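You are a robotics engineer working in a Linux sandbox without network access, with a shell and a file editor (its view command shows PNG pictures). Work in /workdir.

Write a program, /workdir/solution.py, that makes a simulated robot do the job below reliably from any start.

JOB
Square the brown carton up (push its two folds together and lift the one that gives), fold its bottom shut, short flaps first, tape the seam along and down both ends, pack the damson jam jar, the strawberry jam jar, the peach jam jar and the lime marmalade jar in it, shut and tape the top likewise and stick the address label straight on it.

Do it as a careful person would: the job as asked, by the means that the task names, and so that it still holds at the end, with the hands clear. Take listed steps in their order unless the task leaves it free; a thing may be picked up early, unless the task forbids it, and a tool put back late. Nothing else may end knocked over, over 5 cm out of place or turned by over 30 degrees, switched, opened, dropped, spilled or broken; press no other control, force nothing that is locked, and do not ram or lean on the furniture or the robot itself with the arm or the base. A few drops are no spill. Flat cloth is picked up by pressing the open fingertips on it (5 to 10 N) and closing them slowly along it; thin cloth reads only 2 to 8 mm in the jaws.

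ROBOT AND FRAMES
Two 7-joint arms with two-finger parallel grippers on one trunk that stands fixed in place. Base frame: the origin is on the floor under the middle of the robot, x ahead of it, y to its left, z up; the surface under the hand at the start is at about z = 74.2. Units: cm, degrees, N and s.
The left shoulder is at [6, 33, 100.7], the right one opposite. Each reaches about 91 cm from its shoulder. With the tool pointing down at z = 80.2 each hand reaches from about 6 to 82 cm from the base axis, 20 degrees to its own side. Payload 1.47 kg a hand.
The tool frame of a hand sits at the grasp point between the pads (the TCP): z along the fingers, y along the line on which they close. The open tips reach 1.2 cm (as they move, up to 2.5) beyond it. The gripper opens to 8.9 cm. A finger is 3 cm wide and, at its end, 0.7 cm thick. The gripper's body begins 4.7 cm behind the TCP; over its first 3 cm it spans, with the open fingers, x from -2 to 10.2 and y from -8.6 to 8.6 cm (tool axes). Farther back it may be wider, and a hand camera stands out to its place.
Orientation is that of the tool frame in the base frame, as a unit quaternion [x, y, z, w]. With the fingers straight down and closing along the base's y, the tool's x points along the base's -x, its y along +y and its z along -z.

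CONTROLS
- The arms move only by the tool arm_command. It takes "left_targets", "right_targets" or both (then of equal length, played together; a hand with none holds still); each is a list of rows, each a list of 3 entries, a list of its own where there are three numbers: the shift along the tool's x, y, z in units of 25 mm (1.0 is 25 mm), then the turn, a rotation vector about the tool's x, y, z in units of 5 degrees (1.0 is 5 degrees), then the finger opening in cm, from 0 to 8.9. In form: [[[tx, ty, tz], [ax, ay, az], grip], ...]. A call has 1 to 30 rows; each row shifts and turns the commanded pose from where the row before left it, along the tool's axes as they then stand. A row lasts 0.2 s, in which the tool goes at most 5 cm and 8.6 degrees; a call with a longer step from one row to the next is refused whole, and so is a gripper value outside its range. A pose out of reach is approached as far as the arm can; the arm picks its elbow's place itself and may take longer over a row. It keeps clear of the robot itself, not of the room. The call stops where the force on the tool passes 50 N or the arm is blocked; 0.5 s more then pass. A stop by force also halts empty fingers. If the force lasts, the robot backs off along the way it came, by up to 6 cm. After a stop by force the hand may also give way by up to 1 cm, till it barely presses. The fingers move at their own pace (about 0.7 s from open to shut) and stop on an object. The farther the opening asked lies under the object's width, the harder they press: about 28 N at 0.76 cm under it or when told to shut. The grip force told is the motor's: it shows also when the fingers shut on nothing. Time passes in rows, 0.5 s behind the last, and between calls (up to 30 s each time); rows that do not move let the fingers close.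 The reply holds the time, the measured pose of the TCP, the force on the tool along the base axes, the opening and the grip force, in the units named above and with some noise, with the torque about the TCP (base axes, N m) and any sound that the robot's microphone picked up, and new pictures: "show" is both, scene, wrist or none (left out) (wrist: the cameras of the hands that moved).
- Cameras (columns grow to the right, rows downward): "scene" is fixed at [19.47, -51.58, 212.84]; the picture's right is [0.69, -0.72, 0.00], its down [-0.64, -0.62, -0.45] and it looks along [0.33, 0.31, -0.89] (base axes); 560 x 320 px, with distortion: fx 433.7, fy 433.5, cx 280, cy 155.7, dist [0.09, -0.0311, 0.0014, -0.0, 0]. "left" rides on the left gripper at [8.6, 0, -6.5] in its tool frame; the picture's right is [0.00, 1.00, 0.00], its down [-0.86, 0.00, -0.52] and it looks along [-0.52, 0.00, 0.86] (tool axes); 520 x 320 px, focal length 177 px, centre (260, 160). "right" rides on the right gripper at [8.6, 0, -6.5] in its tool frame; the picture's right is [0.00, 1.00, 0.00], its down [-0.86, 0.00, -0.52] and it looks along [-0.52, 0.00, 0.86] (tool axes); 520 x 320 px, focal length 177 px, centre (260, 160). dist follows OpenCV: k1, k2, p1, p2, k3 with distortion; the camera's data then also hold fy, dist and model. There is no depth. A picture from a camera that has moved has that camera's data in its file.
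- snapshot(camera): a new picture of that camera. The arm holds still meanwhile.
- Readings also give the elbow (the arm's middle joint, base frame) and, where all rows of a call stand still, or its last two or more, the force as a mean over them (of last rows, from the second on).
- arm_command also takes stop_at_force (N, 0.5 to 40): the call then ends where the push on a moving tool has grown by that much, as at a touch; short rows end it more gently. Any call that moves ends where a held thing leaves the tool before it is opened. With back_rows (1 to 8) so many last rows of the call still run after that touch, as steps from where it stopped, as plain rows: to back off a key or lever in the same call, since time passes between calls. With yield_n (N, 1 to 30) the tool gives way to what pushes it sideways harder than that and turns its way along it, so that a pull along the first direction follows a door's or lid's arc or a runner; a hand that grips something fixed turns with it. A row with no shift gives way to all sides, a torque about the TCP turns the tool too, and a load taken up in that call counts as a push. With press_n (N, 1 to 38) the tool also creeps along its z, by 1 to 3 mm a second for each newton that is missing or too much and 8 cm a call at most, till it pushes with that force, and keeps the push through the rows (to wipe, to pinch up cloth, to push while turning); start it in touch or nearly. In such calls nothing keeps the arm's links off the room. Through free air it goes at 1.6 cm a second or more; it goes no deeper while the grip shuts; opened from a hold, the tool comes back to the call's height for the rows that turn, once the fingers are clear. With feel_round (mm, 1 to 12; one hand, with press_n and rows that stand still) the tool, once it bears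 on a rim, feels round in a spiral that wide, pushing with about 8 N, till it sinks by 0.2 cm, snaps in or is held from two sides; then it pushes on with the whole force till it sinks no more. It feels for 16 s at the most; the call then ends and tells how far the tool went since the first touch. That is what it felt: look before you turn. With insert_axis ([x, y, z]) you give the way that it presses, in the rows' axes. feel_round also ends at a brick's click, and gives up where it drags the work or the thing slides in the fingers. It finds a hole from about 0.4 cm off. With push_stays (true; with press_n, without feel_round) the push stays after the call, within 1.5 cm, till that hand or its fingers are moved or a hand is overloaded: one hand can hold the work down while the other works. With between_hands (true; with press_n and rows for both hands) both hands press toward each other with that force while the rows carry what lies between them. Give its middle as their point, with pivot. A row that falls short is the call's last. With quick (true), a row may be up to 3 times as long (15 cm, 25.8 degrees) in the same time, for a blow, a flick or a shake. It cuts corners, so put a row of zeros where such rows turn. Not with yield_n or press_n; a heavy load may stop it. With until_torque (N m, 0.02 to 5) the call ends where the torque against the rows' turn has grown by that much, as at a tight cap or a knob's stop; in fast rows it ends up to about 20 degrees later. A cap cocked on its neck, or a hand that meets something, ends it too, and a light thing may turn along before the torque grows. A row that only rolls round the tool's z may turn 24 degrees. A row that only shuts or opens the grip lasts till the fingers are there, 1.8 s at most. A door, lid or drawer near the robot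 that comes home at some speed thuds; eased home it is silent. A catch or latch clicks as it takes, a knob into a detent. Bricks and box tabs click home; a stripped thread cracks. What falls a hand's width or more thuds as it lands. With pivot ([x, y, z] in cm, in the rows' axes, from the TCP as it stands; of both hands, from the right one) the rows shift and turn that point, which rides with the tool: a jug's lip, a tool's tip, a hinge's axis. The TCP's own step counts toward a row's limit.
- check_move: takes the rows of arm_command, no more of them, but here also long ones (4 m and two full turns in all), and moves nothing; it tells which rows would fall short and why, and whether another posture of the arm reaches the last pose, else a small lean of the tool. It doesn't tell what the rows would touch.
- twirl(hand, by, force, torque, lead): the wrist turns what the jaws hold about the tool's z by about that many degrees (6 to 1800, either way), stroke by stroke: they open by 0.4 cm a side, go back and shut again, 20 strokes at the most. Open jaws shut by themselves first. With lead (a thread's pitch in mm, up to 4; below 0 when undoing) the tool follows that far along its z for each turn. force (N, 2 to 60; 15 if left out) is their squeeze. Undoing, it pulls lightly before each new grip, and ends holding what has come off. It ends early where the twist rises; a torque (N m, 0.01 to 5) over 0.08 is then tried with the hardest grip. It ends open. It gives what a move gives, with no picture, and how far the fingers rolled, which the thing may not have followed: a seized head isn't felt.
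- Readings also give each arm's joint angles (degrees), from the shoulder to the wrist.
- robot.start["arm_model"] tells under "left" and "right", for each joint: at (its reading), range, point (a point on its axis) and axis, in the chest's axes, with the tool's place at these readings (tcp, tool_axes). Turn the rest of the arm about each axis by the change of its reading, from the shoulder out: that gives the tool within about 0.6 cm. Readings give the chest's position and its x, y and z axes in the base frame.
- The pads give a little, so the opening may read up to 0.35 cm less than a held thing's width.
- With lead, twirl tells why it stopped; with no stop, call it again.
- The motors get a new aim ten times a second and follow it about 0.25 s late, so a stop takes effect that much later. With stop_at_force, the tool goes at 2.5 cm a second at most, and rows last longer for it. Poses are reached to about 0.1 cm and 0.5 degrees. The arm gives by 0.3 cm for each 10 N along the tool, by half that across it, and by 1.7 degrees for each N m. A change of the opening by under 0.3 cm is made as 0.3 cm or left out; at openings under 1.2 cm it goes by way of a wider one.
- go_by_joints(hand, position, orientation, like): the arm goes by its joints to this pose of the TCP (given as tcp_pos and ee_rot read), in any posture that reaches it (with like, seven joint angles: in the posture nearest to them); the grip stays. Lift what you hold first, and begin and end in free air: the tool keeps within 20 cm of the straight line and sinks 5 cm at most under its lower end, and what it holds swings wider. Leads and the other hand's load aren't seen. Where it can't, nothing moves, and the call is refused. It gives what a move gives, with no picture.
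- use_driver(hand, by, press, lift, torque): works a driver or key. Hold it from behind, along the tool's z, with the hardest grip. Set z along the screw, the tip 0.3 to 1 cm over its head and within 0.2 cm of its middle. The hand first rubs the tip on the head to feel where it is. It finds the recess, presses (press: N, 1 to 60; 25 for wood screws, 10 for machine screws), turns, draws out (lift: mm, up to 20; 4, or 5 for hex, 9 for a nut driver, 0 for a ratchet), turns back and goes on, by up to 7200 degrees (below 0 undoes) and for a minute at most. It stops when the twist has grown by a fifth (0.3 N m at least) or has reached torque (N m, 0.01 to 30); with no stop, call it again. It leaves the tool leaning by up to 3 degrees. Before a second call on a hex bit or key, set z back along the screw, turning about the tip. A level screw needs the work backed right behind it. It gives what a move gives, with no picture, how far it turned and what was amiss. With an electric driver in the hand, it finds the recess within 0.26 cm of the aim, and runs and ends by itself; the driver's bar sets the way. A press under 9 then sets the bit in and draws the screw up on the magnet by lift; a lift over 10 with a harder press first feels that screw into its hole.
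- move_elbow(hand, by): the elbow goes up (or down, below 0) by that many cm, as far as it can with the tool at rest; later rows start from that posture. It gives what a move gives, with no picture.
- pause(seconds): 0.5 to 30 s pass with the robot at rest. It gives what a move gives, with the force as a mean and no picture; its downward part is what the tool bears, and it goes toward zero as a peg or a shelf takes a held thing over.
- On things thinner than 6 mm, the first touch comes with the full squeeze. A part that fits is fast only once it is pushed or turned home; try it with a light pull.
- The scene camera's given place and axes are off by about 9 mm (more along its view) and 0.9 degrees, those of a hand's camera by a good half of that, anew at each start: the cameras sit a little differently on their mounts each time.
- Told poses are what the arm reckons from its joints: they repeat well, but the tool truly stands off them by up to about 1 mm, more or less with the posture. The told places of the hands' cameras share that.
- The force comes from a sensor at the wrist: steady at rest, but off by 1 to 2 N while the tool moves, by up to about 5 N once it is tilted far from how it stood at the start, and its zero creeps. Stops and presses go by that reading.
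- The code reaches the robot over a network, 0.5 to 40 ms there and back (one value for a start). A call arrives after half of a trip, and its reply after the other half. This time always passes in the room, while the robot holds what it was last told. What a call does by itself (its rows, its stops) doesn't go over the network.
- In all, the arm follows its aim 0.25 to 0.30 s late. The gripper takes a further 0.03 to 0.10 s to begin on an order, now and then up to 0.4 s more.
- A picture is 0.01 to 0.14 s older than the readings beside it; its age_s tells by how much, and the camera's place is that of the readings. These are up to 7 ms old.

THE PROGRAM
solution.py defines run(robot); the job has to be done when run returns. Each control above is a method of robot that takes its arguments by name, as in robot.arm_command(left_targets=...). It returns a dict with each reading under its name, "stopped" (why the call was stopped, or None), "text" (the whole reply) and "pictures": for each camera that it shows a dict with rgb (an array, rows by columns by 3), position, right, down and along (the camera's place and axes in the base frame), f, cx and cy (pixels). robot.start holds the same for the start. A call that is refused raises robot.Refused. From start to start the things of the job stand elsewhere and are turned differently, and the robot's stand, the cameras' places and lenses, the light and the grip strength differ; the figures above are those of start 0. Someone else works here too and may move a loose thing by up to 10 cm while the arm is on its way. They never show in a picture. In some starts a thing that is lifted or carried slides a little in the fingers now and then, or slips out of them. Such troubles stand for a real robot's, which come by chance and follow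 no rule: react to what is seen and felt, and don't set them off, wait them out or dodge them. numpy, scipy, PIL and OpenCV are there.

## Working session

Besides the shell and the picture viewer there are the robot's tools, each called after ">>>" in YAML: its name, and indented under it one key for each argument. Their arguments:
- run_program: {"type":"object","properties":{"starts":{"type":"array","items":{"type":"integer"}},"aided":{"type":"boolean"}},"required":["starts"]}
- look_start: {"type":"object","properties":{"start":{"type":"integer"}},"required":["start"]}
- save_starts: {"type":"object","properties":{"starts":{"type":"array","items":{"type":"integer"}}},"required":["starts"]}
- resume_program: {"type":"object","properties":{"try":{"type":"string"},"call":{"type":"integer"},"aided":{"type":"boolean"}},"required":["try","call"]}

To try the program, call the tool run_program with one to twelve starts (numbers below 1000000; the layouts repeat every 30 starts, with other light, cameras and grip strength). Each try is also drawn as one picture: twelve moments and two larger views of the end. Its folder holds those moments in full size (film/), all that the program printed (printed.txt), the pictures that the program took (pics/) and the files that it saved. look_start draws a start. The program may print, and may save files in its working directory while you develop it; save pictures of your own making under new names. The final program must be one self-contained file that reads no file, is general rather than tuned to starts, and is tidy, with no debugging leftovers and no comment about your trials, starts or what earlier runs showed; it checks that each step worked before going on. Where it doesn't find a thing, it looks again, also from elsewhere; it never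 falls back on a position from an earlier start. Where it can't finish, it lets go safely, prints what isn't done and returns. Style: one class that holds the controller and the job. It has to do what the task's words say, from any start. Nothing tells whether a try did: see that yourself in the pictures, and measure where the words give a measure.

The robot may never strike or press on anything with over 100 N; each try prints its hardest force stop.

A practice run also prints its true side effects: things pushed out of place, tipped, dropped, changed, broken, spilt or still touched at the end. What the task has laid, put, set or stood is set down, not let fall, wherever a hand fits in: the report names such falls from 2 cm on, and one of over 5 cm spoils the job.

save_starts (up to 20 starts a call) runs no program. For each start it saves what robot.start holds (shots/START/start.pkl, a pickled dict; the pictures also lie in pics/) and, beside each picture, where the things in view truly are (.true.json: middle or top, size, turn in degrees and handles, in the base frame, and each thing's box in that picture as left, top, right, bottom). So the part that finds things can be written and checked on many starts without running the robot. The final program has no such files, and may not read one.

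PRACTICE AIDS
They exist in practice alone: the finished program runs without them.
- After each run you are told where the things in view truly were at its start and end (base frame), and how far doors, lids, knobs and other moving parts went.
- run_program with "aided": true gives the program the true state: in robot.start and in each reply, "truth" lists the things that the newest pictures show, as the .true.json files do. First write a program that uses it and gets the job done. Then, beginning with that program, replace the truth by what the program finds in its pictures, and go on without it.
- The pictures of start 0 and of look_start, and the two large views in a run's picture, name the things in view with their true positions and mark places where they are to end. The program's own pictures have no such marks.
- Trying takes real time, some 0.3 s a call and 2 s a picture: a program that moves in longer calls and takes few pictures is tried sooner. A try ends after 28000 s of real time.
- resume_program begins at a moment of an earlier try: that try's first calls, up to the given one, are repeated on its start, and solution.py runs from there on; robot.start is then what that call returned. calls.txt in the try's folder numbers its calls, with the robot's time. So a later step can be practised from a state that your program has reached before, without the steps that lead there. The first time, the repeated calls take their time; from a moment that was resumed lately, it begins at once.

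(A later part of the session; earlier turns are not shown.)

View /workdir/v/a.png

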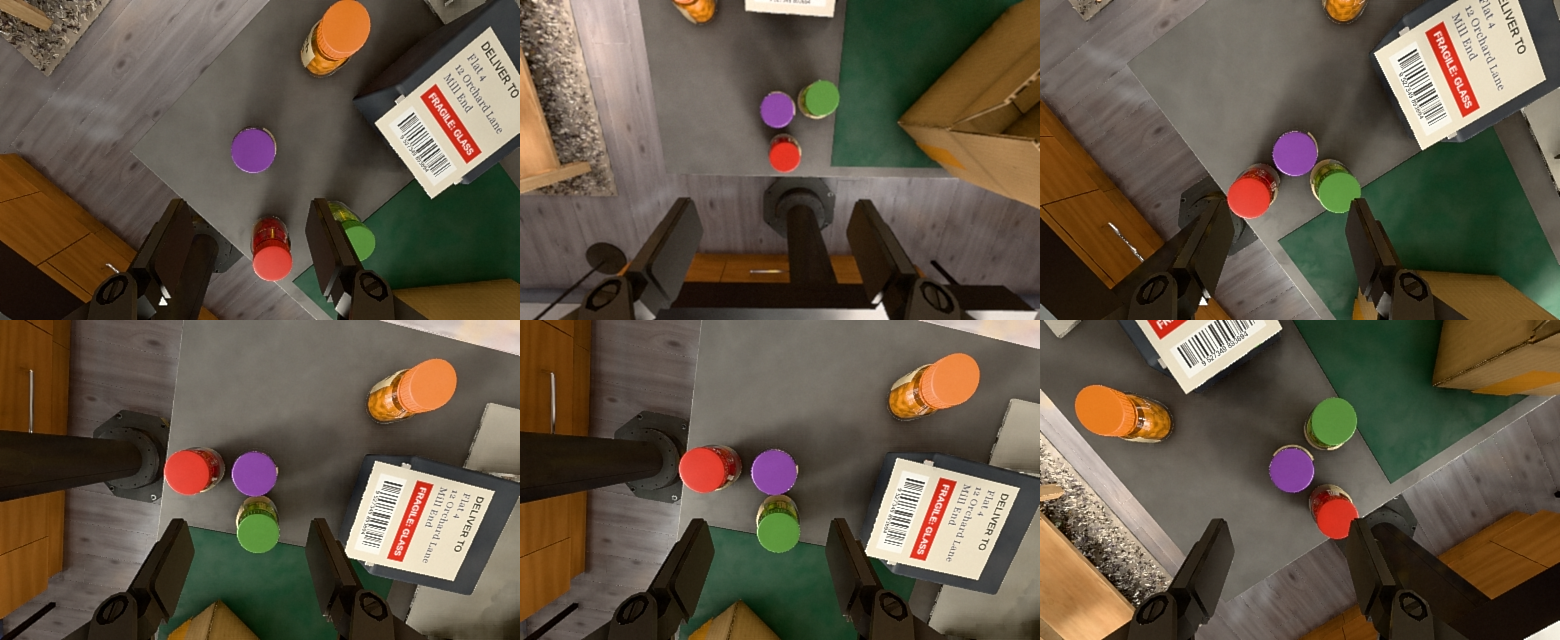

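```bash
cd /workdir && ls dev | head -100 && cmp solution.py dev/final_118.py && echo same && wc -l solution.py && ls runs | tail -5
```

```text
b.sh
before_tidy
cal.py
cardbench.py
cardfit.py
colours.py
core.py
coverage.py
dbg.py
dry.py
dryjob.py
ed.py
f.sh
final.py
final_072.py
final_088.py
final_094.py
final_097.py
final_112.py
final_118.py
fitik.py
flap.py
fpbench.py
goj.py
gun.py
gunbench.py
ikfit.py
ikscan.py
j.py
jarbench.py
jumps.py
kin.py
kv.py
l.sh
last.py
levels.pkl
levels.py
lidbench.py
lidhsv.py
limits.py
lybench.py
lybench0.py
lyfeas.py
m.sh
mats.pkl
mont.py
old
p0_head.py
p0_shapes.py
p1_motion.py
p2_vision.py
p3_box.py
p4_tape.py
p5_jars.py
p6_label.py
p7_run.py
packpics.py
r.sh
refit.py
s.sh
scout.py
shots.py
sim.py
study.py
study10.py
study11.py
study12.py
study13.py
study14.py
study15.py
study16.py
study17.py
study18.py
study19.py
study2.py
study3.py
study4.py
study5.py
study6.py
study7.py
study8.py
study9.py
t.sh
tapebench.py
truth.py
v112
verify.py
vis.py
wall.py
whitebench.py
whites.pkl
whites.py
x1.py
x2.py
x3.py
x4.py
x5.py
same
1821 solution.py
117_start1007
117_start1008
117_start1009
118_start321
118_start348
```

```bash
cd /workdir && cat dev/p5_jars.py
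```

```text
    # ---------------------------------------------------------------- jars

    def jar_grasp(self, hand, name, place, tilts, overlap=0.8):
        """The roomiest pose in reach from which a hand grips a jar by its top: (merit, pose); or None.

        The outlines of the hand and of the things are generous, so they may overlap a little.
        """
        found, ahead = [], bearing(place - SHOULDER[hand])
        for tilt, turn in itertools.product(tilts, range(-90, 91, 15)):
            toward = heading(ahead + turn)
            pose = place + (JAR_GRIP_HEIGHT - JAR_HEIGHT / 2) * Z, leaning(-toward, tilt, toward), 7.2
            if min(reach_left_over(hand, pose), reach_left_over(hand, moved(pose, 12 * Z))) > 2.5:
                room = self.room_for(pose, name)
                failed = sum(np.trace(pose[1].T @ axes) > 2.8 for axes in self.tried_grasps)
                if room > -overlap:
                    merit = min(room, 2.5) + 2 * min(room, 0.8) - abs(turn) / 100 - tilt / 60 - 1.5 * failed
                    found.append((merit, pose))
        return max(found, key=lambda one: one[0], default=None)

    def search_table(self, names, fallen_too=False):
        """Look over the table from one place after another, till these jars are found. Gives those that are not."""
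        for hand, ahead, left, back in (('left', -6, 34, 8), ('left', 4, 40, 16), ('right', -6, 14, 8),
                                        ('left', -8, 26, 20), ('right', -4, -22, 8)):
            if set(names) - set(self.jars):
                view = self.look(hand, self.mat + [ahead, left, 0], [-back, 0, 38])
                self.note_jars(view)
                for name in set(names) - set(self.jars) if fallen_too else ():
                    fallen = self.fit_fallen_jar(view, name)
                    if fallen:
                        self.jars[name] = fallen[0]
                self.rest(hand)
        return [name for name in names if name not in self.jars]

    def find_jars(self, names, fallen_too=False):
        for name in self.search_table(names, fallen_too):
            raise Trouble(f'the {name} is not to be seen on the table')

    def sight_jar(self, hand, name):
        """Look where a jar is now, from where the hand is or else from nearby. Gives how far it has moved."""
        before = self.jars.pop(name)
        self.note_jars(self.view(hand))
        for offset in ([-15, 0, 26], [-8, 10, 33], [-8, -10, 33]):
            if name not in self.jars:
                self.rise(hand, 97)
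                self.note_jars(self.look(hand, before, offset))
        self.need(name in self.jars, f'the {name} is not where it was')
        return self.jars[name] - before

    def under_label(self, place):
        """Whether a jar stands partly under the end of the label that overhangs its feeder."""
        if not self.label:
            return False
        return all(abs((place - self.label[0]) @ turned(Z, self.label[1]))[:2] < LABEL_HALF_SIZE[:2] + JAR_RADIUS)

    def make_way(self, hand, pose):
        """Move the left hand aside, if it is the right one that is to go to a pose near it."""
        if hand == 'right' and pose[0][1] + 30 > self.pose('left')[0][1]:
            self.shift('left', (pose[0][1] + 31 - self.pose('left')[0][1]) * Y)

    def lift_jar(self, hand, name, pose, axis):
        """Go the last way to a pose, grip the jar whose lid is toward `axis`, and lift it over the others."""
        place = self.jars.pop(name)
        self.need(self.move(**{hand: pose}, stop_at_force=6), f'the fingers came down on the {name}')
        self.tried_grasps = []
        self.need(3.5 < self.grip(hand, 0) < 5.5, f'the fingers missed the {name}')
        self.mark('jar gripped')
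        self.held, self.taken_at = (hand, name), pose
        self.held_tilt = bearing([-axis @ pose[1][:, 2], axis @ pose[1][:, 0]])
        self.lifted.add(name)
        if self.under_label(place):
            self.shift(hand, 0.3 * Z - 3.5 * heading(self.label[1]), step=1)
        self.shift(hand, 9.5 * Z, step=3)

    def take_jar(self, hand, name, tilts, overlap=0.8):
        """Pick up a standing jar by its top. Tells whether the jar was within reach."""
        for _ in range(5):
            grasp = self.jar_grasp(hand, name, self.jars[name], tilts, overlap)
            if grasp is None:
                return False
            pose, fingers = grasp[1], grasp[1][1][:, 2]
            self.tried_grasps.append(pose[1])
            self.make_way(hand, pose)
            self.rise(hand, 99)
            self.move(**{hand: [self.raised(hand, moved(pose, -10 * fingers), 99), moved(pose, -10 * fingers)]})
            off = self.sight_jar(hand, name)
            if np.linalg.norm(off) < 1.5:
                break
            self.tried_grasps.pop()
        pose = moved(pose, off)
        self.move(**{hand: [moved(pose, -10 * fingers), moved(pose, -4.5 * fingers)]})
        self.lift_jar(hand, name, pose, Z)
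        return True

    def take_fallen_jar(self, name, place, yaw):
        """Pick up a jar that lies on its side, across its body and so that it can be stood up."""
        found, lid = [], heading(yaw)
        for hand, (camera, lean, ease) in itertools.product(HANDS, FALLEN_GRASPS):
            pose = place + 0.8 * lid + 0.3 * Z, leaning(lid, lean, camera * lid), 6.6
            twist = abs((bearing(camera * lid) - bearing(place - SHOULDER[hand]) + 180) % 360 - 180)
            spare = min(reach_left_over(hand, moved(pose, height * Z)) for height in (0, 12))
            room = min(self.room_for(moved(pose, height * Z), name) for height in (0, 4, 8))
            if twist < 135 and spare > 2.5 and room > -2:
                failed = sum(np.trace(pose[1].T @ axes) > 2.98 for axes in self.tried_grasps)
                found.append((2 * min(room, 0.8) + ease - twist / 200 - 2 * failed, hand, pose))
        self.need(found, f'the {name} lies where no hand gets at it')
        _, hand, pose = max(found, key=lambda one: one[0])
        self.mark('fallen grasp', hand, turn_vector(pose[1] @ DOWN), *[np.round(f[0], 1) for f in found])
        self.tried_grasps.append(pose[1])
        self.make_way(hand, pose)
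        self.move(**{hand: [self.raised(hand, pose, 99), moved(pose, 12 * Z), moved(pose, 5.5 * Z)]})
        self.lift_jar(hand, name, pose, turned(Z, yaw) @ turned(Y, FALLEN_TILT) @ Z)
        self.rise(hand, 99)

    def recover_jar(self, name):
        """Look whether a jar is in the carton or on the table, and pick it up if it has fallen over."""
        self.look_into_carton()
        if name in self.packed or self.held:
            return
        self.rest('right')
        self.find_jars([name], fallen_too=True)
        hand = 'left' if self.jars[name][1] > 0 else 'right'
        view = self.look(hand, self.jars.pop(name), 27 * Z)
        self.rest(hand)
        fallen = self.fit_fallen_jar(view, name)
        if fallen:
            self.jars[name] = fallen[0]
            self.take_fallen_jar(name, *fallen)
        else:
            self.note_jars(view)

    def set_jar_down(self, hand, pose, way_in):
        """Lower the jar along a direction till it stands, let it go, and draw the hand out the same way.

        A jar that has slid in the fingers lands early; a second touch tells that from a mere jolt.
        """
        for _ in range(2):
            landed = not self.move(**{hand: (pose[0] + 1.5 * way_in, pose[1])}, stop_at_force=4)
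            early = self.pose(hand)[0][2] - pose[0][2]
            self.mark('jar down')
            if early < 1:
                break
        self.need(landed and early < 4, 'a jar did not get down to its place')
        self.held = None
        self.grip(hand, self.opening(hand) + 1.2)
        self.shift(hand, -9 * way_in, step=2)

    def hand_on(self, name, tilt):
        """Stand the jar that a hand holds where the right hand can take it at a tilt.

        The hand tilts only as far as it keeps clear of the table; a jar that then leans a little settles on its base.
        """
        found, hand = [], self.held[0]
        for x, y in itertools.product(range(-12, 4, 3), range(13, 42, 3)):
            place = self.mat + [x, y, JAR_HEIGHT / 2]
            if all(np.linalg.norm(place - there) > 7.5 for there in self.jars.values()):
                put = self.jar_grasp(hand, name, place, [np.clip(self.held_tilt, -22, 68)])
                take = put and self.jar_grasp('right', name, place, [tilt])
                if take:
                    on_edge = abs(y - MAT_HALF_SIZE[1]) < 2.6
                    found.append((min(put[0], take[0]) + 0.02 * x - 2 * on_edge, put[1], place))
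        self.need(found, f'there is no free place for the {name} that both hands reach')
        _, pose, place = max(found, key=lambda one: one[0])
        self.make_way(hand, pose)
        self.move(**{hand: self.raised(hand, pose[:2], self.pose(hand)[0][2])}, step=3.5, turn=6)
        self.move(**{hand: moved(pose[:2], 4.5 * Z)})
        self.set_jar_down(hand, pose, -Z)
        self.jars[name] = place
        self.rest(hand)

    def pack_jar(self, name):
        """Stand a jar at a free place in the carton. The hand leans inward so that its links pass the short flap."""
        def room(slot):
            return min([6] + [np.linalg.norm(slot[:2] - other) for other in self.packed.values()])

        if name in self.packed:
            return
        s, t, tilt = max(np.array(JAR_SLOTS), key=room)
        for overlap in (0.8, 2):
            if not self.held:
                self.find_jars([name])
                if not self.take_jar('right', name, [tilt], overlap):
                    self.rest('right')
                    self.take_jar('left', name, (0, 20, 35, 48), overlap)
        if self.held and (self.carries('left') or abs(self.held_tilt - tilt) > 5):
            self.hand_on(name, tilt)
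            self.take_jar('right', name, [tilt])
        self.jars.pop(name, None)
        self.need(self.held, f'the {name} is out of reach')
        lean = turned(self.v, -12 * np.sign(s))
        pose = self.at(s, t, JAR_GRIP_HEIGHT + 0.2 - SHORT_HINGE), lean @ leaning(-self.v, tilt, self.v)
        way_in = -lean @ Z
        lifted = self.raised('right', self.pose('right'), 99)
        self.move(right=[lifted, (pose[0] - 19 * way_in, pose[1])], step=3.5, turn=6)
        self.mark('over carton')
        self.set_jar_down('right', pose, way_in)
        self.shift('right', 10 * Z)
        self.rest('left')
        self.look_into_carton()
        if name not in self.packed:
            self.need(self.search_table([name]), f'the {name} still stands on the table')
            self.packed[name] = np.array([s, t])
```

```bash
cd /workdir && cat dev/p0_shapes.py && grep -n "def room_for" -A45 dev/p3_box.py
```

```text
# A solid is a set of points that stands for its convex hull, and a shape is a list of solids.

def block(middle, half, axes=np.eye(3)):
    return middle + (np.array(list(itertools.product((-1, 1), repeat=3))) * half) @ axes.T


def drum(middle, radius, half_height):
    return np.array([middle + radius * heading(angle) + height * Z
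                     for angle in range(0, 360, 10) for height in (-half_height, half_height)])


def placed(shape, place, axes):
    return [place + solid @ axes.T for solid in shape]


def carton_shape(stance, skew, leans):
    """The carton about its middle, with its end walls `skew` out of square.

    `leans` tells, for its bottom and its top, how far the short flaps, the near and the far long flap lean in.
    """
    if stance == 'flat':
        return [block(-0.1 * Z, [FLAT_HALF_LENGTH, LONG_HINGE + FLAP, 0.45])]
    shape, short, long = [], (HALF_LENGTH, HALF_WIDTH, SHORT_HINGE), (HALF_WIDTH, HALF_LENGTH, LONG_HINGE)
    for out, (apart, half, hinge), which in ((X, short, 0), (-X, short, 0), (-Y, long, 1), (Y, long, 2)):
        along = np.cross(Z, out)
        shape.append(block((apart + CARD / 2) * out, [half + CARD, CARD / 2, LONG_HINGE],
                           np.column_stack([along, out, Z])))
        for end, lean in zip((-Z, Z), leans[:, which]):
            flap, face = cos(lean) * end - sin(lean) * out, sin(lean) * end + cos(lean) * out
            shape.append(block(apart * out + hinge * end + FLAP / 2 * flap + CARD / 2 * face,
                               [half, CARD / 2, FLAP / 2], np.column_stack([along, face, flap])))
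    turn = turned(X, {'upright': 0, 'lying': 90, 'on flaps': 180}[stance])
    return placed(shape, np.zeros(3), turn @ np.column_stack([X, sin(skew) * X + cos(skew) * Y, Z]))


def gun_shape():
    """The red parts of the tape gun: the core of its roll and its handle."""
    return [drum(GUN_ROLL + 2.6 * Z, 3.7, 0.05), block([-9.2, GUN_GRIP[1], GUN_GRIP[2]], [6.1, 1.05, 1.4])]


def fallen_jar_shape(x, y, yaw):
    """The lid and the filled body of a jar that lies on the table with its lid toward a direction."""
    return placed([drum(2.5 * Z, LID_RADIUS, 0.6), drum(-1.1 * Z, 2.25, 1.85)],
                  [x, y, TABLE_TOP + JAR_RADIUS], turned(Z, yaw) @ turned(Y, FALLEN_TILT))


def hand_shape(opening):
    """The two fingers, their links, and then the rest of the hand."""
    return ([block([0, side * (opening / 2 + 0.8), finger_reach(opening) - 3], [1.9, 1.3, 3.5]) for side in (-1, 1)]
            + [block([0, side * (opening / 4 + 4), -4.5], [2.2, 2.6, 2.2]) for side in (-1, 1)]
            + [block([0, 0, -16], [5, 6, 11.5]), block([8, 0, -7.5], [3, 5, 2.5])])


def hand_outline(opening):
    """Points on the outside of a hand and its wrist."""
    tip, links = finger_reach(opening), 5 + 3.6 * opening / 8.9
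    parts = [((-1.5, 1.5), (opening / 2 + 0.7,), (tip,)),
             ((-1.5, 1.5), (opening / 2 + 1.2,), tip - np.arange(1.5, 6, 1.5)),
             ((-1.8, 1.8), (links,), (-4.3, -6)), ((-2.3, 2.3), (0, 2.6, 5.2), (-4.7,)), ((-6,), (2,), (-9, -12)),
             ((-3.8, 0, 3.8), (0, 4), (-9, -12, -15)), ((7, 10.2), (0, 2.3, 4.5), (-5.5, -9)),
             ((-4.8, 0, 4.8), (0, 4.5), (-18, -21, -24, -27))]
    return np.array([(x, side * y, z) for part in parts for x, y, z in itertools.product(*part) for side in (-1, 1)])


def project(view, points):
    local = (points - view['place']) @ view['axes']
    return view['centre'] + view['f'] * local[..., :2] / np.maximum(local[..., 2:], 0.5)


def rays(view, pixels):
    return np.insert((pixels - view['centre']) / view['f'], 2, 1, axis=-1) @ view['axes'].T


def on_level(view, pixels, height):
    """Where the rays through some pixels meet a level plane."""
    along = rays(view, pixels)
    return view['place'] + along * (height - view['place'][2]) / np.minimum(along[..., 2:], -1e-3)


def drawn(view, shape):
    """How much of each pixel a shape covers."""
    rows, columns = view['hsv'].shape[:2]
    canvas = np.zeros((2 * rows, 2 * columns), np.uint8)
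    for solid in shape:
        if ((solid - view['place']) @ view['axes'][:, 2]).max() > 1:
            cv2.fillConvexPoly(canvas, cv2.convexHull(np.int32(32 * project(view, solid) - 8)), 255, shift=4)
    return cv2.resize(canvas, (columns, rows), interpolation=cv2.INTER_AREA).astype(np.float32) / 255


def coloured(view, colour):
    hue, saturation, value = cv2.split(view['hsv'])
    return np.any([((hue - first) % 360 < last - first) & (saturation >= palest) & (saturation * value >= chroma)
                   & (value > least) for first, last, palest, chroma, least in COLOURS[colour]], axis=0)


def colourless(view):
    return (view['hsv'][..., 1] < 0.24) & (view['hsv'][..., 2] > 0.12)


def whitening(rgb, grey):
    """The factors for red, green and blue that make most of the pixels `grey` grey, and brighten dark pictures."""
    pixels = rgb[grey & (rgb.min(-1) > 0.1) & (rgb.max(-1) < 0.95)]
    tint = np.median(pixels.mean(1, keepdims=True) / pixels, axis=0)
    return np.float32(tint / tint.mean() * max(1, 0.8 / np.percentile(rgb.max(-1), 90)))


def balanced(rgb, white):
    """Hue, saturation and brightness as under good white light. An overexposed channel counts as the strongest."""
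    whitened = rgb * white
    hsv = cv2.cvtColor(np.where(rgb > 0.97, whitened.max(-1, keepdims=True), whitened), cv2.COLOR_RGB2HSV)
    return np.dstack([hsv[..., :2], rgb.max(-1) * white.mean()])


def grown(mask, pixels):
    return cv2.dilate(mask.astype(np.uint8), np.ones((2 * pixels + 1,) * 2, np.uint8)) > 0


def patches(mask, least):
    """The pixels of each connected patch of a mask, the largest first."""
    _, labels, stats, _ = cv2.connectedComponentsWithStats(grown(~grown(~mask, 1), 1).astype(np.uint8))
    order = [index for index in 1 + np.argsort(-stats[1:, 4]) if stats[index, 4] >= least]
    return [np.argwhere(labels == index)[:, ::-1] + 0.5 for index in order]


def corrected(view, error):
    """A view with its camera shifted along, and turned about, its own axes."""
    return {**view, 'place': view['place'] + view['axes'] @ error[:3],
            'axes': view['axes'] @ cv2.Rodrigues(np.radians(error[3:]))[0]}


def mount_errors(views):
    """How the hands' cameras must sit on their mounts for the rays to the same spots in different views to meet."""
    def gaps(one, other, pixels, other_pixels):
        base = unit(other['place'] - one['place'])
        a, b = (along / np.linalg.norm(along, axis=1, keepdims=True)
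                for along in (rays(one, pixels), rays(other, other_pixels)))
        across_a, across_b = np.cross(base, a), np.cross(base, b)
        return one['f'] * (across_a * b).sum(1) / np.sqrt((across_a ** 2 + across_b ** 2).sum(1))

    def misfit(errors):
        true = [corrected(view, errors[:6] if view['hand'] == 'left' else errors[6:]) for view in views]
        return np.concatenate([gaps(true[i], true[j], a, b) for i, j, a, b in pairs] + [0.5 * errors])

    finder, pairs = cv2.SIFT_create(contrastThreshold=0.01, enable_precise_upscale=True), []
    spots = [finder.detectAndCompute(np.uint8(255 * view['rgb'].mean(2)), np.uint8(view['clear'])) for view in views]
    for i, j in itertools.combinations(range(len(views)), 2):
        alike = [spots[i][0][best.queryIdx].pt + spots[j][0][best.trainIdx].pt
                 for best, second in cv2.BFMatcher().knnMatch(spots[i][1], spots[j][1], k=2)
                 if best.distance < 0.75 * second.distance]
        if len(alike) >= 8 and np.linalg.norm(views[i]['place'] - views[j]['place']) > 5:
            a, b = np.hsplit(np.array(alike) + 0.5, 2)
            near = abs(gaps(views[i], views[j], a, b)) < 8
            pairs.append((i, j, a[near], b[near]))
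    errors = np.zeros(12)
    for scale in (2, 0.3):
        errors = least_squares(misfit, errors, loss='cauchy', f_scale=scale).x
    return {'left': errors[:6], 'right': errors[6:]}


def fit(targets, model, guess, spread, blurs=(12, 5, 2)):
    """The values with which a model's outlines lie best on what pictures show, and how well they agree (0 to 1).

    A target is (pixels that show the thing, pixels that count); the model gives a drawing for each target.
    `spread` says how far the values may be from the guess, in cm or degrees.
    """
    def misfit(values, blur):
        parts = [cv2.resize((drawing - seen) * counts, None, fx=1.5 / blur, fy=1.5 / blur, interpolation=cv2.INTER_AREA)
                 for drawing, (seen, counts) in zip(model(values), targets)]
        parts = [cv2.GaussianBlur(part, (0, 0), 1.5).ravel() for part in parts]
        return np.r_[np.concatenate(parts) * np.sqrt(blur), (values - guess) / spread]

    best = np.array(guess, float)
    for blur in blurs:
        steps = np.eye(len(best)) * 0.2 * np.sqrt(blur)
        for _ in range(6):
            slopes = np.column_stack([(misfit(best + step, blur) - misfit(best - step, blur)) / (2 * step.max())
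                                      for step in steps])
            change = np.linalg.lstsq(slopes, -misfit(best, blur), rcond=None)[0]
            best += change
            if np.abs(change).max() < 0.02 * blur:
                break
    both = either = 0
    for drawing, (seen, counts) in zip(model(best), targets):
        inside = drawing > 0.5
        near = grown(inside, 1 + int(0.1 * np.sqrt(inside.sum()))) & counts
        both += (inside & seen & counts).sum()
        either += max(((inside | seen) & near).sum(), 0.4 * inside.sum(), 30)
    return best, both / either


11:    def room_for(self, pose, touching):
12-        """How far a hand at this pose stays from the things on the table, but for the one that it is to touch."""
13-        def gap(middle, half, yaw=0):
14-            beyond = abs((points - middle) @ turned(Z, yaw)) - half
15-            return (np.linalg.norm(np.maximum(beyond, 0), axis=1) + np.minimum(beyond.max(1), 0)).min()
16-
17-        points = pose[0] + hand_outline(pose[2]) @ pose[1].T
18-        lean = self.free_flaps().min()
19-        top, width = LID + FLAP * (lean < 70), HALF_WIDTH + CARD + FLAP * sin(max(0, -lean))
20-        gaps = {'leaflets': gap(self.mat + [33, 0, 10], [15, 80, 10]),
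21-                'carton': gap(self.at(0, 0, top - 12), [HALF_LENGTH + CARD, width, 12], bearing(self.u))}
22-        if self.gun:
23-            gaps['tape gun'] = gap(self.gun[0], [15.3, 6.3, 2.9], self.gun[1])
24-        if self.label:
25-            gaps['feeder'] = gap(self.label[0] + 2.6 * heading(self.label[1]) - 4 * Z, [5.9, 6, 4.2], self.label[1])
26-            gaps['label'] = gap(self.label[0] + 0.8 * Z, LABEL_HALF_SIZE + [0.5, 0.5, 1.4], self.label[1])
27-        for name, place in self.jars.items():
28-            apart = np.linalg.norm((points - place)[:, :2], axis=1) - JAR_RADIUS
29-            gaps[name] = np.maximum(apart, points[:, 2] - place[2] - JAR_HEIGHT / 2).min()
30-        return min(size for name, size in gaps.items() if name != touching)
31-
32-    def best_on_mat(self, merit):
33-        return max((self.mat + [x, y, 0] for x in range(-8, 5) for y in range(-5, 8)), key=merit)
34-
35-    def turning_place(self):
36-        """Where both hands have reach and room at the carton's ends all through a turn."""
37-        def merit(place):
38-            poses = [item for roll, height in ((ROLL, 8.9), (ROLL + 90, 7.4))
39-                     for item in self.clamping(place + height * Z, -Y, roll, 12).items()]
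40-            spare = [min(reach_left_over(hand, pose) - 1.5, self.room_for(pose, 'carton'), 2) for hand, pose in poses]
41-            return min(spare) + 0.1 * sum(spare) - 0.03 * (place[0] - 57) ** 2 - 0.004 * (place[1] - self.mat[1]) ** 2
42-
43-        return self.best_on_mat(merit)
44-
45-    def working_place(self):
46-        """Place and direction of the carton that suit the left hand's hold and the right hand's pass with the gun."""
47-        def merit(place):
48-            left, right = (np.linalg.norm((place - SHOULDER[hand])[:2]) for hand in HANDS)
49-            jars = min((np.linalg.norm((place - jar)[:2]) for jar in self.jars.values()), default=30)
50-            return -(max(0, left - 77) ** 2 + 0.3 * max(0, 74 - left) ** 2 + 2 * (right - 57) ** 2
51-                     + 2 * max(0, 25 - jars) ** 2 + 0.05 * (place[1] - self.mat[1]) ** 2
52-                     + 30 * (place[0] < self.mat[0] - 7))
53-
54-        place = self.best_on_mat(merit)
55-        return place, heading(bearing(place - SHOULDER['right']) - 54.5)
56-
```

```bash
cd /workdir && cat dev/p7_run.py && cat dev/packpics.py && sed -n 355,455p runs/118_start321/calls.txt | cut -c1-200
```

```text
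    # ---------------------------------------------------------------- the job

    def square_carton(self):
        self.find_carton()
        if self.stance == 'flat':
            self.lay_out()
            self.square_up()

    def stand_on_flaps(self):
        if self.stance == 'lying':
            self.turn_carton((0, 1.4), 'on flaps', 15.8)
            self.find_carton()
        self.need(self.stance == 'on flaps', 'the carton did not stay on its flaps')

    def shut_and_tape(self):
        """Fold the upper flaps, the short ones first, and tape their seam."""
        if self.free_flaps().min() > 70:
            if self.is_taped():
                return
            self.swivel_shut(*self.working_place())
        elif self.free_flaps()[1] < 15:
            self.swivel()
        if self.free_flaps()[0] < 30:
            self.fold_short_flaps(106 if self.packed else 118)
            self.find_carton(any_flaps=True)
            self.need(self.free_flaps()[0] > 30, 'the short flaps sprang back')
        if self.free_flaps()[1:].min() < 30:
            self.fold_long_flaps()
        free = self.hold_flaps_down()
        self.attempt(self.bring_gun, hands=['right'])
        self.need(self.bear('left', -18 * Z, free), 'the left hand lost the long flaps')
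        self.tape_seam()
        self.attempt(self.put_gun_back, hands=['right'])
        self.need(self.is_taped(), 'the tape does not lie along the seam and down both ends')

    def look_without_gun(self):
        """Look how the carton and its flaps stand. By its outline alone, a taped lid might pass for upright flaps."""
        was_shut = self.free_flaps().min() > 70
        self.put_gun_back()
        if self.shows_tape(self.find_carton(any_flaps=True), [(s, LID) for s in (-3, 0, 3)]) and was_shut:
            self.free_flaps()[:] = 90
            self.find_carton()

    def turn_over(self):
        if self.stance == 'on flaps':
            self.find_carton()
            self.swivel_shut(self.turning_place(), -Y)
            self.turn_carton((0, 0), 'lying', 15)
            self.find_carton()
        if self.stance == 'lying':
            self.turn_carton((-2.5, 1.5), 'upright', 14)
            self.find_carton()
        self.need(self.stance == 'upright', 'the carton did not turn over')

    def open_wide(self):
        if self.free_flaps()[1:].max() > -18:
            self.swivel()
            self.splay_long_flaps()
        self.look_into_carton(any_flaps=True)

    def withdraw(self, hands):
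        """Take hands up and away; one that carries nothing opens and goes to its resting place."""
        for hand in hands:
            carries = self.carries(hand) or (hand == 'left' and self.label_in_hand)
            if not carries and self.aim[hand][2] == 0 and 0.2 < self.opening(hand) < 6:
                self.grip(hand, self.opening(hand) + 2)
            self.rise(hand, 102)
            if not carries:
                self.grip(hand, 8.9)
                self.rest(hand)

    def attempt(self, step, look_again=None, hands=HANDS, tries=5):
        """Do a step; after trouble, draw back, look how things stand and try again."""
        for done in range(tries):
            try:
                if done:
                    self.withdraw(hands)
                    if look_again:
                        look_again()
                return step()
            except Trouble as trouble:
                self.mark('TROUBLE ' + str(trouble))
                if done == tries - 1:
                    raise

    def steps(self):
        """The steps of the job: what each is called, how it is done, and how to look things over before another try."""
        return [('looking the table over', self.survey, None), ('finding the jars', lambda: self.find_jars(JARS), None),
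                ('squaring the carton up', self.square_carton, None),
                ('standing it bottom up', self.stand_on_flaps, self.find_carton),
                ('shutting and taping its bottom', self.shut_and_tape, self.look_without_gun),
                ('turning it over', self.turn_over, self.find_carton),
                ('opening it wide', self.open_wide, functools.partial(self.find_carton, any_flaps=True)),
                *((f'packing the {name}', functools.partial(self.pack_jar, name),
                   functools.partial(self.recover_jar, name)) for name in JARS),
                ('shutting and taping its top', self.shut_and_tape, self.look_without_gun),
                ('sticking the label on', self.stick_label, self.find_carton)]

    def put_down(self):
        """Put back whatever the hands still carry."""
        if self.carries('right') == 'tape gun':
            self.put_gun_down()
        elif self.held:
            hand = self.held[0]
            self.rise(hand, 99)
            self.move(**{hand: [self.raised(hand, self.taken_at[:2], 99), moved(self.taken_at[:2], 4.5 * Z)]})
            self.set_jar_down(hand, self.taken_at, -Z)
        if self.label_in_hand:
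            self.rise('left', 99)
            self.move(left=[self.on_feeder(*place) for place in ((4, 14, 0), (0, 0.7, 0), (0, 0.7, 3), (5, 1, 3))])
            self.label_in_hand = False

    def do_job(self):
        steps = self.steps()
        try:
            while steps:
                self.attempt(*steps[0][1:])
                self.mark('DONE ' + steps[0][0])
                steps.pop(0)
        except Trouble as trouble:
            print(f'Stopped because {trouble}. Not done: {", ".join(step[0] for step in steps)}.')
        for step in (self.put_down, lambda: self.withdraw(['left']), lambda: self.withdraw(['right'])):
            try:
                self.attempt(step, tries=2)
            except Trouble as trouble:
                print(f'The hands may not be clear, because {trouble}.')
# packpics.py RUN : the pictures taken between the first and last look into the carton, small
import glob,sys,os,numpy as np,cv2
a,b=int(sys.argv[2]),int(sys.argv[3])
fs=[f for f in sorted(glob.glob('/workdir/runs/%s/pics/*.png'%sys.argv[1]),key=lambda f:int(os.path.basename(f).split('_')[0])) if a<=int(os.path.basename(f).split('_')[0])<=b and 'scene' not in f][:24]
ims=[]
for f in fs:
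    im=cv2.resize(cv2.imread(f),(260,160),interpolation=cv2.INTER_AREA); cv2.putText(im,os.path.basename(f)[:-4],(2,14),0,0.5,(0,255,255),1); ims.append(im)
ims+=[0*ims[0]]*(-len(ims)%6)
cv2.imwrite(sys.argv[4],np.vstack([np.hstack(ims[k:k+6]) for k in range(0,len(ims),6)]))
355 644.0 s snapshot
356 645.9 s arm_command
357 647.5 s go_by_joints
358 650.2 s arm_command
359 655.1 s arm_command
360 655.1 s snapshot
361 656.6 s arm_command
362 658.3 s arm_command
363 659.1 s arm_command
364 660.8 s go_by_joints
365 662.4 s arm_command
366 663.3 s arm_command
367 664.5 s arm_command
368 667.2 s go_by_joints
369 669.6 s arm_command
370 669.6 s snapshot
371 672.0 s go_by_joints
372 673.8 s arm_command
373 673.8 s snapshot
374 675.1 s arm_command
375 676.7 s go_by_joints
376 678.9 s arm_command
377 678.9 s snapshot
378 680.1 s arm_command
379 682.2 s go_by_joints
380 684.4 s arm_command
381 689.4 s arm_command
382 689.4 s snapshot
383 690.9 s arm_command
384 692.7 s arm_command
385 694.3 s arm_command
386 695.4 s go_by_joints
387 696.9 s arm_command
388 697.9 s arm_command
389 698.8 s arm_command
390 701.5 s go_by_joints
391 703.1 s arm_command
392 703.1 s snapshot
393 704.7 s go_by_joints
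394 706.5 s arm_command
395 706.5 s snapshot
396 707.6 s arm_command
397 709.2 s go_by_joints
398 711.4 s arm_command
399 711.4 s snapshot
400 712.6 s arm_command
401 714.1 s go_by_joints
402 716.5 s arm_command
403 720.8 s arm_command
404 720.8 s snapshot
405 722.5 s arm_command
406 725.6 s arm_command
407 727.5 s arm_command
408 728.9 s arm_command
409 734.6 s arm_command
410 742.9 s arm_command
411 743.9 s arm_command
412 745.4 s arm_command
413 746.6 s arm_command
414 747.7 s go_by_joints
415 750.2 s arm_command
416 750.3 s snapshot
417 751.7 s arm_command
418 755.2 s arm_command
419 755.2 s snapshot
420 756.7 s arm_command
421 759.1 s arm_command
422 760.2 s arm_command
423 761.7 s arm_command
424 764.9 s arm_command
425 773.3 s arm_command
426 774.3 s arm_command
427 775.8 s arm_command
428 777.1 s arm_command
429 778.2 s go_by_joints
430 780.5 s arm_command
431 780.5 s snapshot
432 783.9 s go_by_joints
433 787.7 s arm_command
434 787.7 s snapshot
435 790.3 s arm_command
436 792.6 s arm_command
437 794.3 s arm_command
438 795.6 s arm_command
439 799.6 s arm_command
440 800.7 s arm_command
441 803.5 s arm_command
442 804.4 s arm_command
443 806.0 s arm_command
444 807.5 s arm_command
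445 809.9 s go_by_joints
446 810.9 s arm_command
447 815.0 s arm_command
448 815.0 s snapshot
449 816.5 s arm_command
450 818.8 s arm_command
451 821.3 s arm_command
452 822.8 s arm_command
453 826.0 s arm_command
454 834.5 s arm_command
455 835.4 s arm_command
```

```bash
cd /workdir && cat dev/p0_head.py && cat dev/x5.py && cat dev/x1.py && cat dev/b.sh
```

```text
"""Square up a flat carton, tape its bottom, pack four jars, tape its top and stick the label on.

Units are cm, degrees and N in the robot's base frame. A pose is (TCP position, tool axes, finger opening).
The carton's frame: u runs along its length from its left end to its right end, v across it away from the
robot; s, t and h are distances along u, v and upward from the middle of its walls.
"""
import contextlib
import functools
import itertools
import re

import cv2
import numpy as np
from scipy.ndimage import binary_fill_holes
from scipy.optimize import approx_fprime, least_squares
from scipy.spatial.transform import Rotation

X, Y, Z = np.eye(3)
HANDS = ('left', 'right')
SIDE = {'left': 1, 'right': -1}

# The robot.
SHOULDER = {'left': np.array([6, 33, 100.7]), 'right': np.array([6, -33, 100.7])}
CAMERA_PLACE, CAMERA_TILT = np.array([8.6, 0, -6.5]), -31
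WRIST_LENGTH = 24.7
ARM_GIVE, WRIST_GIVE = 0.05, 2.8e-4  # cm for each N, and radians for each N cm
DOWN = np.diag([1.0, -1.0, -1.0])  # fingers down, camera on the far side
REST = {'left': np.array([38.0, 36, 112]), 'right': np.array([46.0, -36, 114])}
ELBOW_UP = [0, -10, 0, 110, 0, 80, 0]
ELBOW_FOR_TAPING = [-32, 10, 3, 100, 0, 60, -30]
WRIST_ROLLED = [-15, 3, 20, 105, 38, 25, 88]
LEFT_POSTURE = {'pinching': [-25, 25, 65, 125, 15, -10, -24], 'pressing': [45, 35, 3, 92, 45, -5, -50],
                'anchoring': [40, 40, -15, 95, 95, 42, -32], 'looking': [42, 5, 5, 148, 8, -45, -5]}
ELBOW_WIDE = {'left': [-30, 70, 75, 120, 0, -40, -65], 'right': [-75, 65, 70, 130, 0, -5, -75]}

# The table and its packing mat.
TABLE_TOP, MAT_TOP, MAT_HALF_SIZE = 74.0, 74.2, np.array([16, 22, 0])

# The carton. Heights are from the middle of its walls.
HALF_LENGTH, HALF_WIDTH, FLAP, CARD = 10.0, 7.0, 7.0, 0.38
SHORT_HINGE, LONG_HINGE, LID = 4.2, 4.58, 4.96
FLAT_HALF_LENGTH = 17.2
ROLL = -70  # how far from upright the hands are rolled when they begin a quarter turn of the carton
MIDDLE_HEIGHT = {'flat': 0.55, 'lying': 7.38, 'on flaps': 11.58, 'upright': 4.96}

# The tape gun, from the middle of its outline: along it toward the roller, and across it toward the roll.
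GUN_GRIP, GUN_ROLLER, GUN_ROLL = np.array([-5.2, -1.74, 0.25]), np.array([14.1, -5.0, 0]), np.array([4.1, 0.95, 0])
GUN_HEIGHT, GUN_LEAN, GUN_SAG, ROLLER_RADIUS, EDGE_RADIUS = 76.9, 42, 46.5, 1.2, 1.55
ROLLER_AT_WALL = HALF_LENGTH + CARD + ROLLER_RADIUS
GUN_WAY = ((14.4, 3, 12), (11.6, -6, 3), (11.6, 0, 3), (9.3, 1.2, 18), (2.5, 1.2, 18), (-8.8, 1.2, 48), (-11.6, 0, 54),
           (-11.6, -6.8, 54))  # the roller's s, its height over the lid, and the handle's tilt

# The jars, and their places in the carton.
JARS = ('damson jam jar', 'strawberry jam jar', 'peach jam jar', 'lime marmalade jar')
JAR_RADIUS, LID_RADIUS, JAR_HEIGHT, JAR_GRIP_HEIGHT = 2.5, 2.0, 6.2, 4.7
JAR_SLOTS = ((-3.9, 2.9, 22), (3.9, 2.9, 22), (-3.9, -2.9, 0), (3.9, -2.9, 0))  # s, t, and the hand's tilt

# A fallen jar: how far it is from upright, and the grasps for it. A grasp has the hand's camera toward the lid (1) or
# toward the base (-1), a lean of the wrist toward the lid, and a merit for how well the jar can then be stood up.
FALLEN_TILT, FALLEN_GRASPS = 94, ((1, 30, 2), (-1, 60, 2), (1, 15, 1), (1, 0, 0))

# The label: how far its stripe is from its near end, how deep it is gripped, and by what angle it droops.
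LABEL_HALF_SIZE, LABEL_HEIGHT, LABEL_STRIPE, LABEL_GRIP, LABEL_DROOP = np.array([5.7, 4.6, 0]), 81.5, 4.5, 1.5, 6

GOOD_FIT = 0.88  # how well the carton's outline has to agree with a picture

# Ranges of hue, each with a least saturation, chroma and brightness.
COLOURS = {'card': [(12, 52, 0, 0.115, 0), (28, 70, 0, 0.08, 0.93)], 'mat': [(114, 190, 0.2, 0, 0.12)],
           'red': [(-15, 15, 0.45, 0.1, 0), (-20, 8, 0.2, 0, 0.8)], 'dark jam': [(-60, 10, 0.35, 0, 0.06)],
           'damson jam jar': [(255, 335, 0.33, 0, 0.12), (255, 335, 0.2, 0, 0.65)],
           'strawberry jam jar': [(-15, 10, 0.36, 0, 0.12), (-15, 8, 0.2, 0, 0.75)],
           'peach jam jar': [(11, 27, 0.25, 0, 0.4), (27, 32.5, 0.5, 0, 0.38), (22, 32.5, 0.74, 0, 0.2),
                             (32.5, 42, 0.5, 0, 0.93), (27, 48, 0.3, 0, 0.975)],
           'lime marmalade jar': [(58, 120, 0.33, 0, 0.28), (70, 130, 0.14, 0, 0.6), (75, 118, 0.45, 0, 0.12)]}


def sin(degrees):
    return np.sin(np.radians(degrees))


def cos(degrees):
    return np.cos(np.radians(degrees))


def unit(vector):
    return np.asarray(vector, float) / np.linalg.norm(vector)


def heading(degrees):
    return np.array([cos(degrees), sin(degrees), 0.0])


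def bearing(vector):
    return np.degrees(np.arctan2(vector[1], vector[0]))


def turned(axis, degrees):
    return cv2.Rodrigues(unit(axis) * np.radians(degrees))[0]


def turn_vector(matrix):
    return np.degrees(cv2.Rodrigues(matrix)[0].ravel())


def tool_axes(fingers, camera):
    """Tool axes with the fingers along one direction and the camera's side toward another."""
    z = unit(fingers)
    x = unit(camera - z * (camera @ z))
    return np.column_stack([x, np.cross(z, x), z])


def leaning(toward, tilt, camera):
    """Tool axes with the fingers down and the wrist leaning toward a level direction."""
    return tool_axes(-sin(tilt) * unit(toward) - cos(tilt) * Z, camera)


def finger_reach(opening):
    """How far the fingertips stand beyond the TCP."""
    return 1.2 + 1.3 * np.sqrt(max(0.0, 1 - (opening / 8.9) ** 2.2))


def by_tips(tips, axes, opening=0.0):
    return tips - finger_reach(opening) * axes[:, 2], axes, opening


def moved(pose, shift):
    return (pose[0] + shift, *pose[1:])


def swing_and_twist(hand, axes):
    """Tool axes as a swing of the fingers from straight down and a twist about them, within the wrist's range."""
    across = np.cross(-Z, axes[:, 2])
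    size = np.linalg.norm(across)
    swing = across / size * np.arctan2(size, -axes[2, 2]) if size > 1e-9 else np.zeros(3)
    rest = DOWN @ cv2.Rodrigues(swing)[0].T @ axes
    twist = bearing(rest[:, 0])
    return swing, twist + 360 * SIDE[hand] * (twist * SIDE[hand] < -172)


def reach_left_over(hand, pose):
    """How much farther the arm could stretch at this pose."""
    arm = pose[0] - WRIST_LENGTH * pose[1][:, 2] - SHOULDER[hand]
    along = unit(arm) @ pose[1][:, 2]
    return np.sqrt(64.9 ** 2 - (7.6 * along) ** 2) + 7.6 * np.sqrt(1 - along ** 2) - np.linalg.norm(arm)



def spill(b,name,rng):
    """practice only: take a jar, tip it and let it go just above the table"""
    b.find_jars([name]); place=b.jars[name].copy(); b.rest('right')
    back=rng.uniform()<0.5
    if not b.take_jar('left',name,(0,) if back else (48,35),2): log('cannot take',name); return
    for _ in range(600):
        p=place+np.r_[rng.uniform(-6,6,2),0]; yaw=rng.uniform(-180,180); p[2]=TABLE_TOP+4.2
        pose=p,leaning(heading(yaw),14,heading(yaw)),5.8; end=p+1*heading(yaw)
        if abs(yaw)>(70 if back else 125): continue
        if back: pose=p+0.5*Z,leaning(-heading(yaw),62,heading(yaw)),5.8; end=p-1*heading(yaw)
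        if -13<end[0]-b.mat[0]<14 and end[1]<b.mat[1]+50 and min(reach_left_over('left',pose),reach_left_over('left',moved(pose,14*Z)))>3 and all(np.linalg.norm(end-q)>7 for q in b.jars.values()) and not b.under_label(end+[2,0,0]) and b.room_for(pose,name)>-0.3: break
    else:
        b.put_down(); b.rest('left'); log('no place',name); return
    b.rise('left',99); b.move(left=[b.raised('left',pose[:2],99),moved(pose[:2],12*Z),moved(pose[:2],3*Z)])
    b.move(left=moved(pose[:2],-1*Z),stop_at_force=3); b.held=None
    b.grip('left',7); b.shift('left',14*Z); log(b.ncall,'SPILT',name,r1(p),'yaw %.0f'%(yaw+180*back))
def run(robot):
    b=Dev(robot); b.peek=('jar down',)
    for step in b.steps()[:7]:
        b.attempt(*step[1:]); b.mark('DONE '+step[0])
    rng=np.random.default_rng(int(abs(b.mat[0]*1e4)))
    for name in JARS:
        first=[1]
        def step():
            if first:
                first.pop(); spill(b,name,rng); raise Trouble('spilt on purpose')
            b.pack_jar(name)
        try: b.attempt(step,functools.partial(b.recover_jar,name)); log(b.ncall,'PACKED',name)
        except Trouble as e:
            log(b.ncall,'FAILED',name,e)
            try: b.put_down(); b.withdraw(HANDS); b.look_into_carton()
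            except Trouble as e: log('worse',e)
    b.withdraw(HANDS); b.state()
def run(robot):
    b=Dev(robot); b.peek=('released','down','short released','shut','cut','swivelled','splayed','jar down','laid','let go')
    b.do_job(); b.state()
#!/bin/bash
cd /workdir; cat dev/p[0-9]_*.py dev/truth.py "$@" > solution.py; python3 -m py_compile solution.py
```

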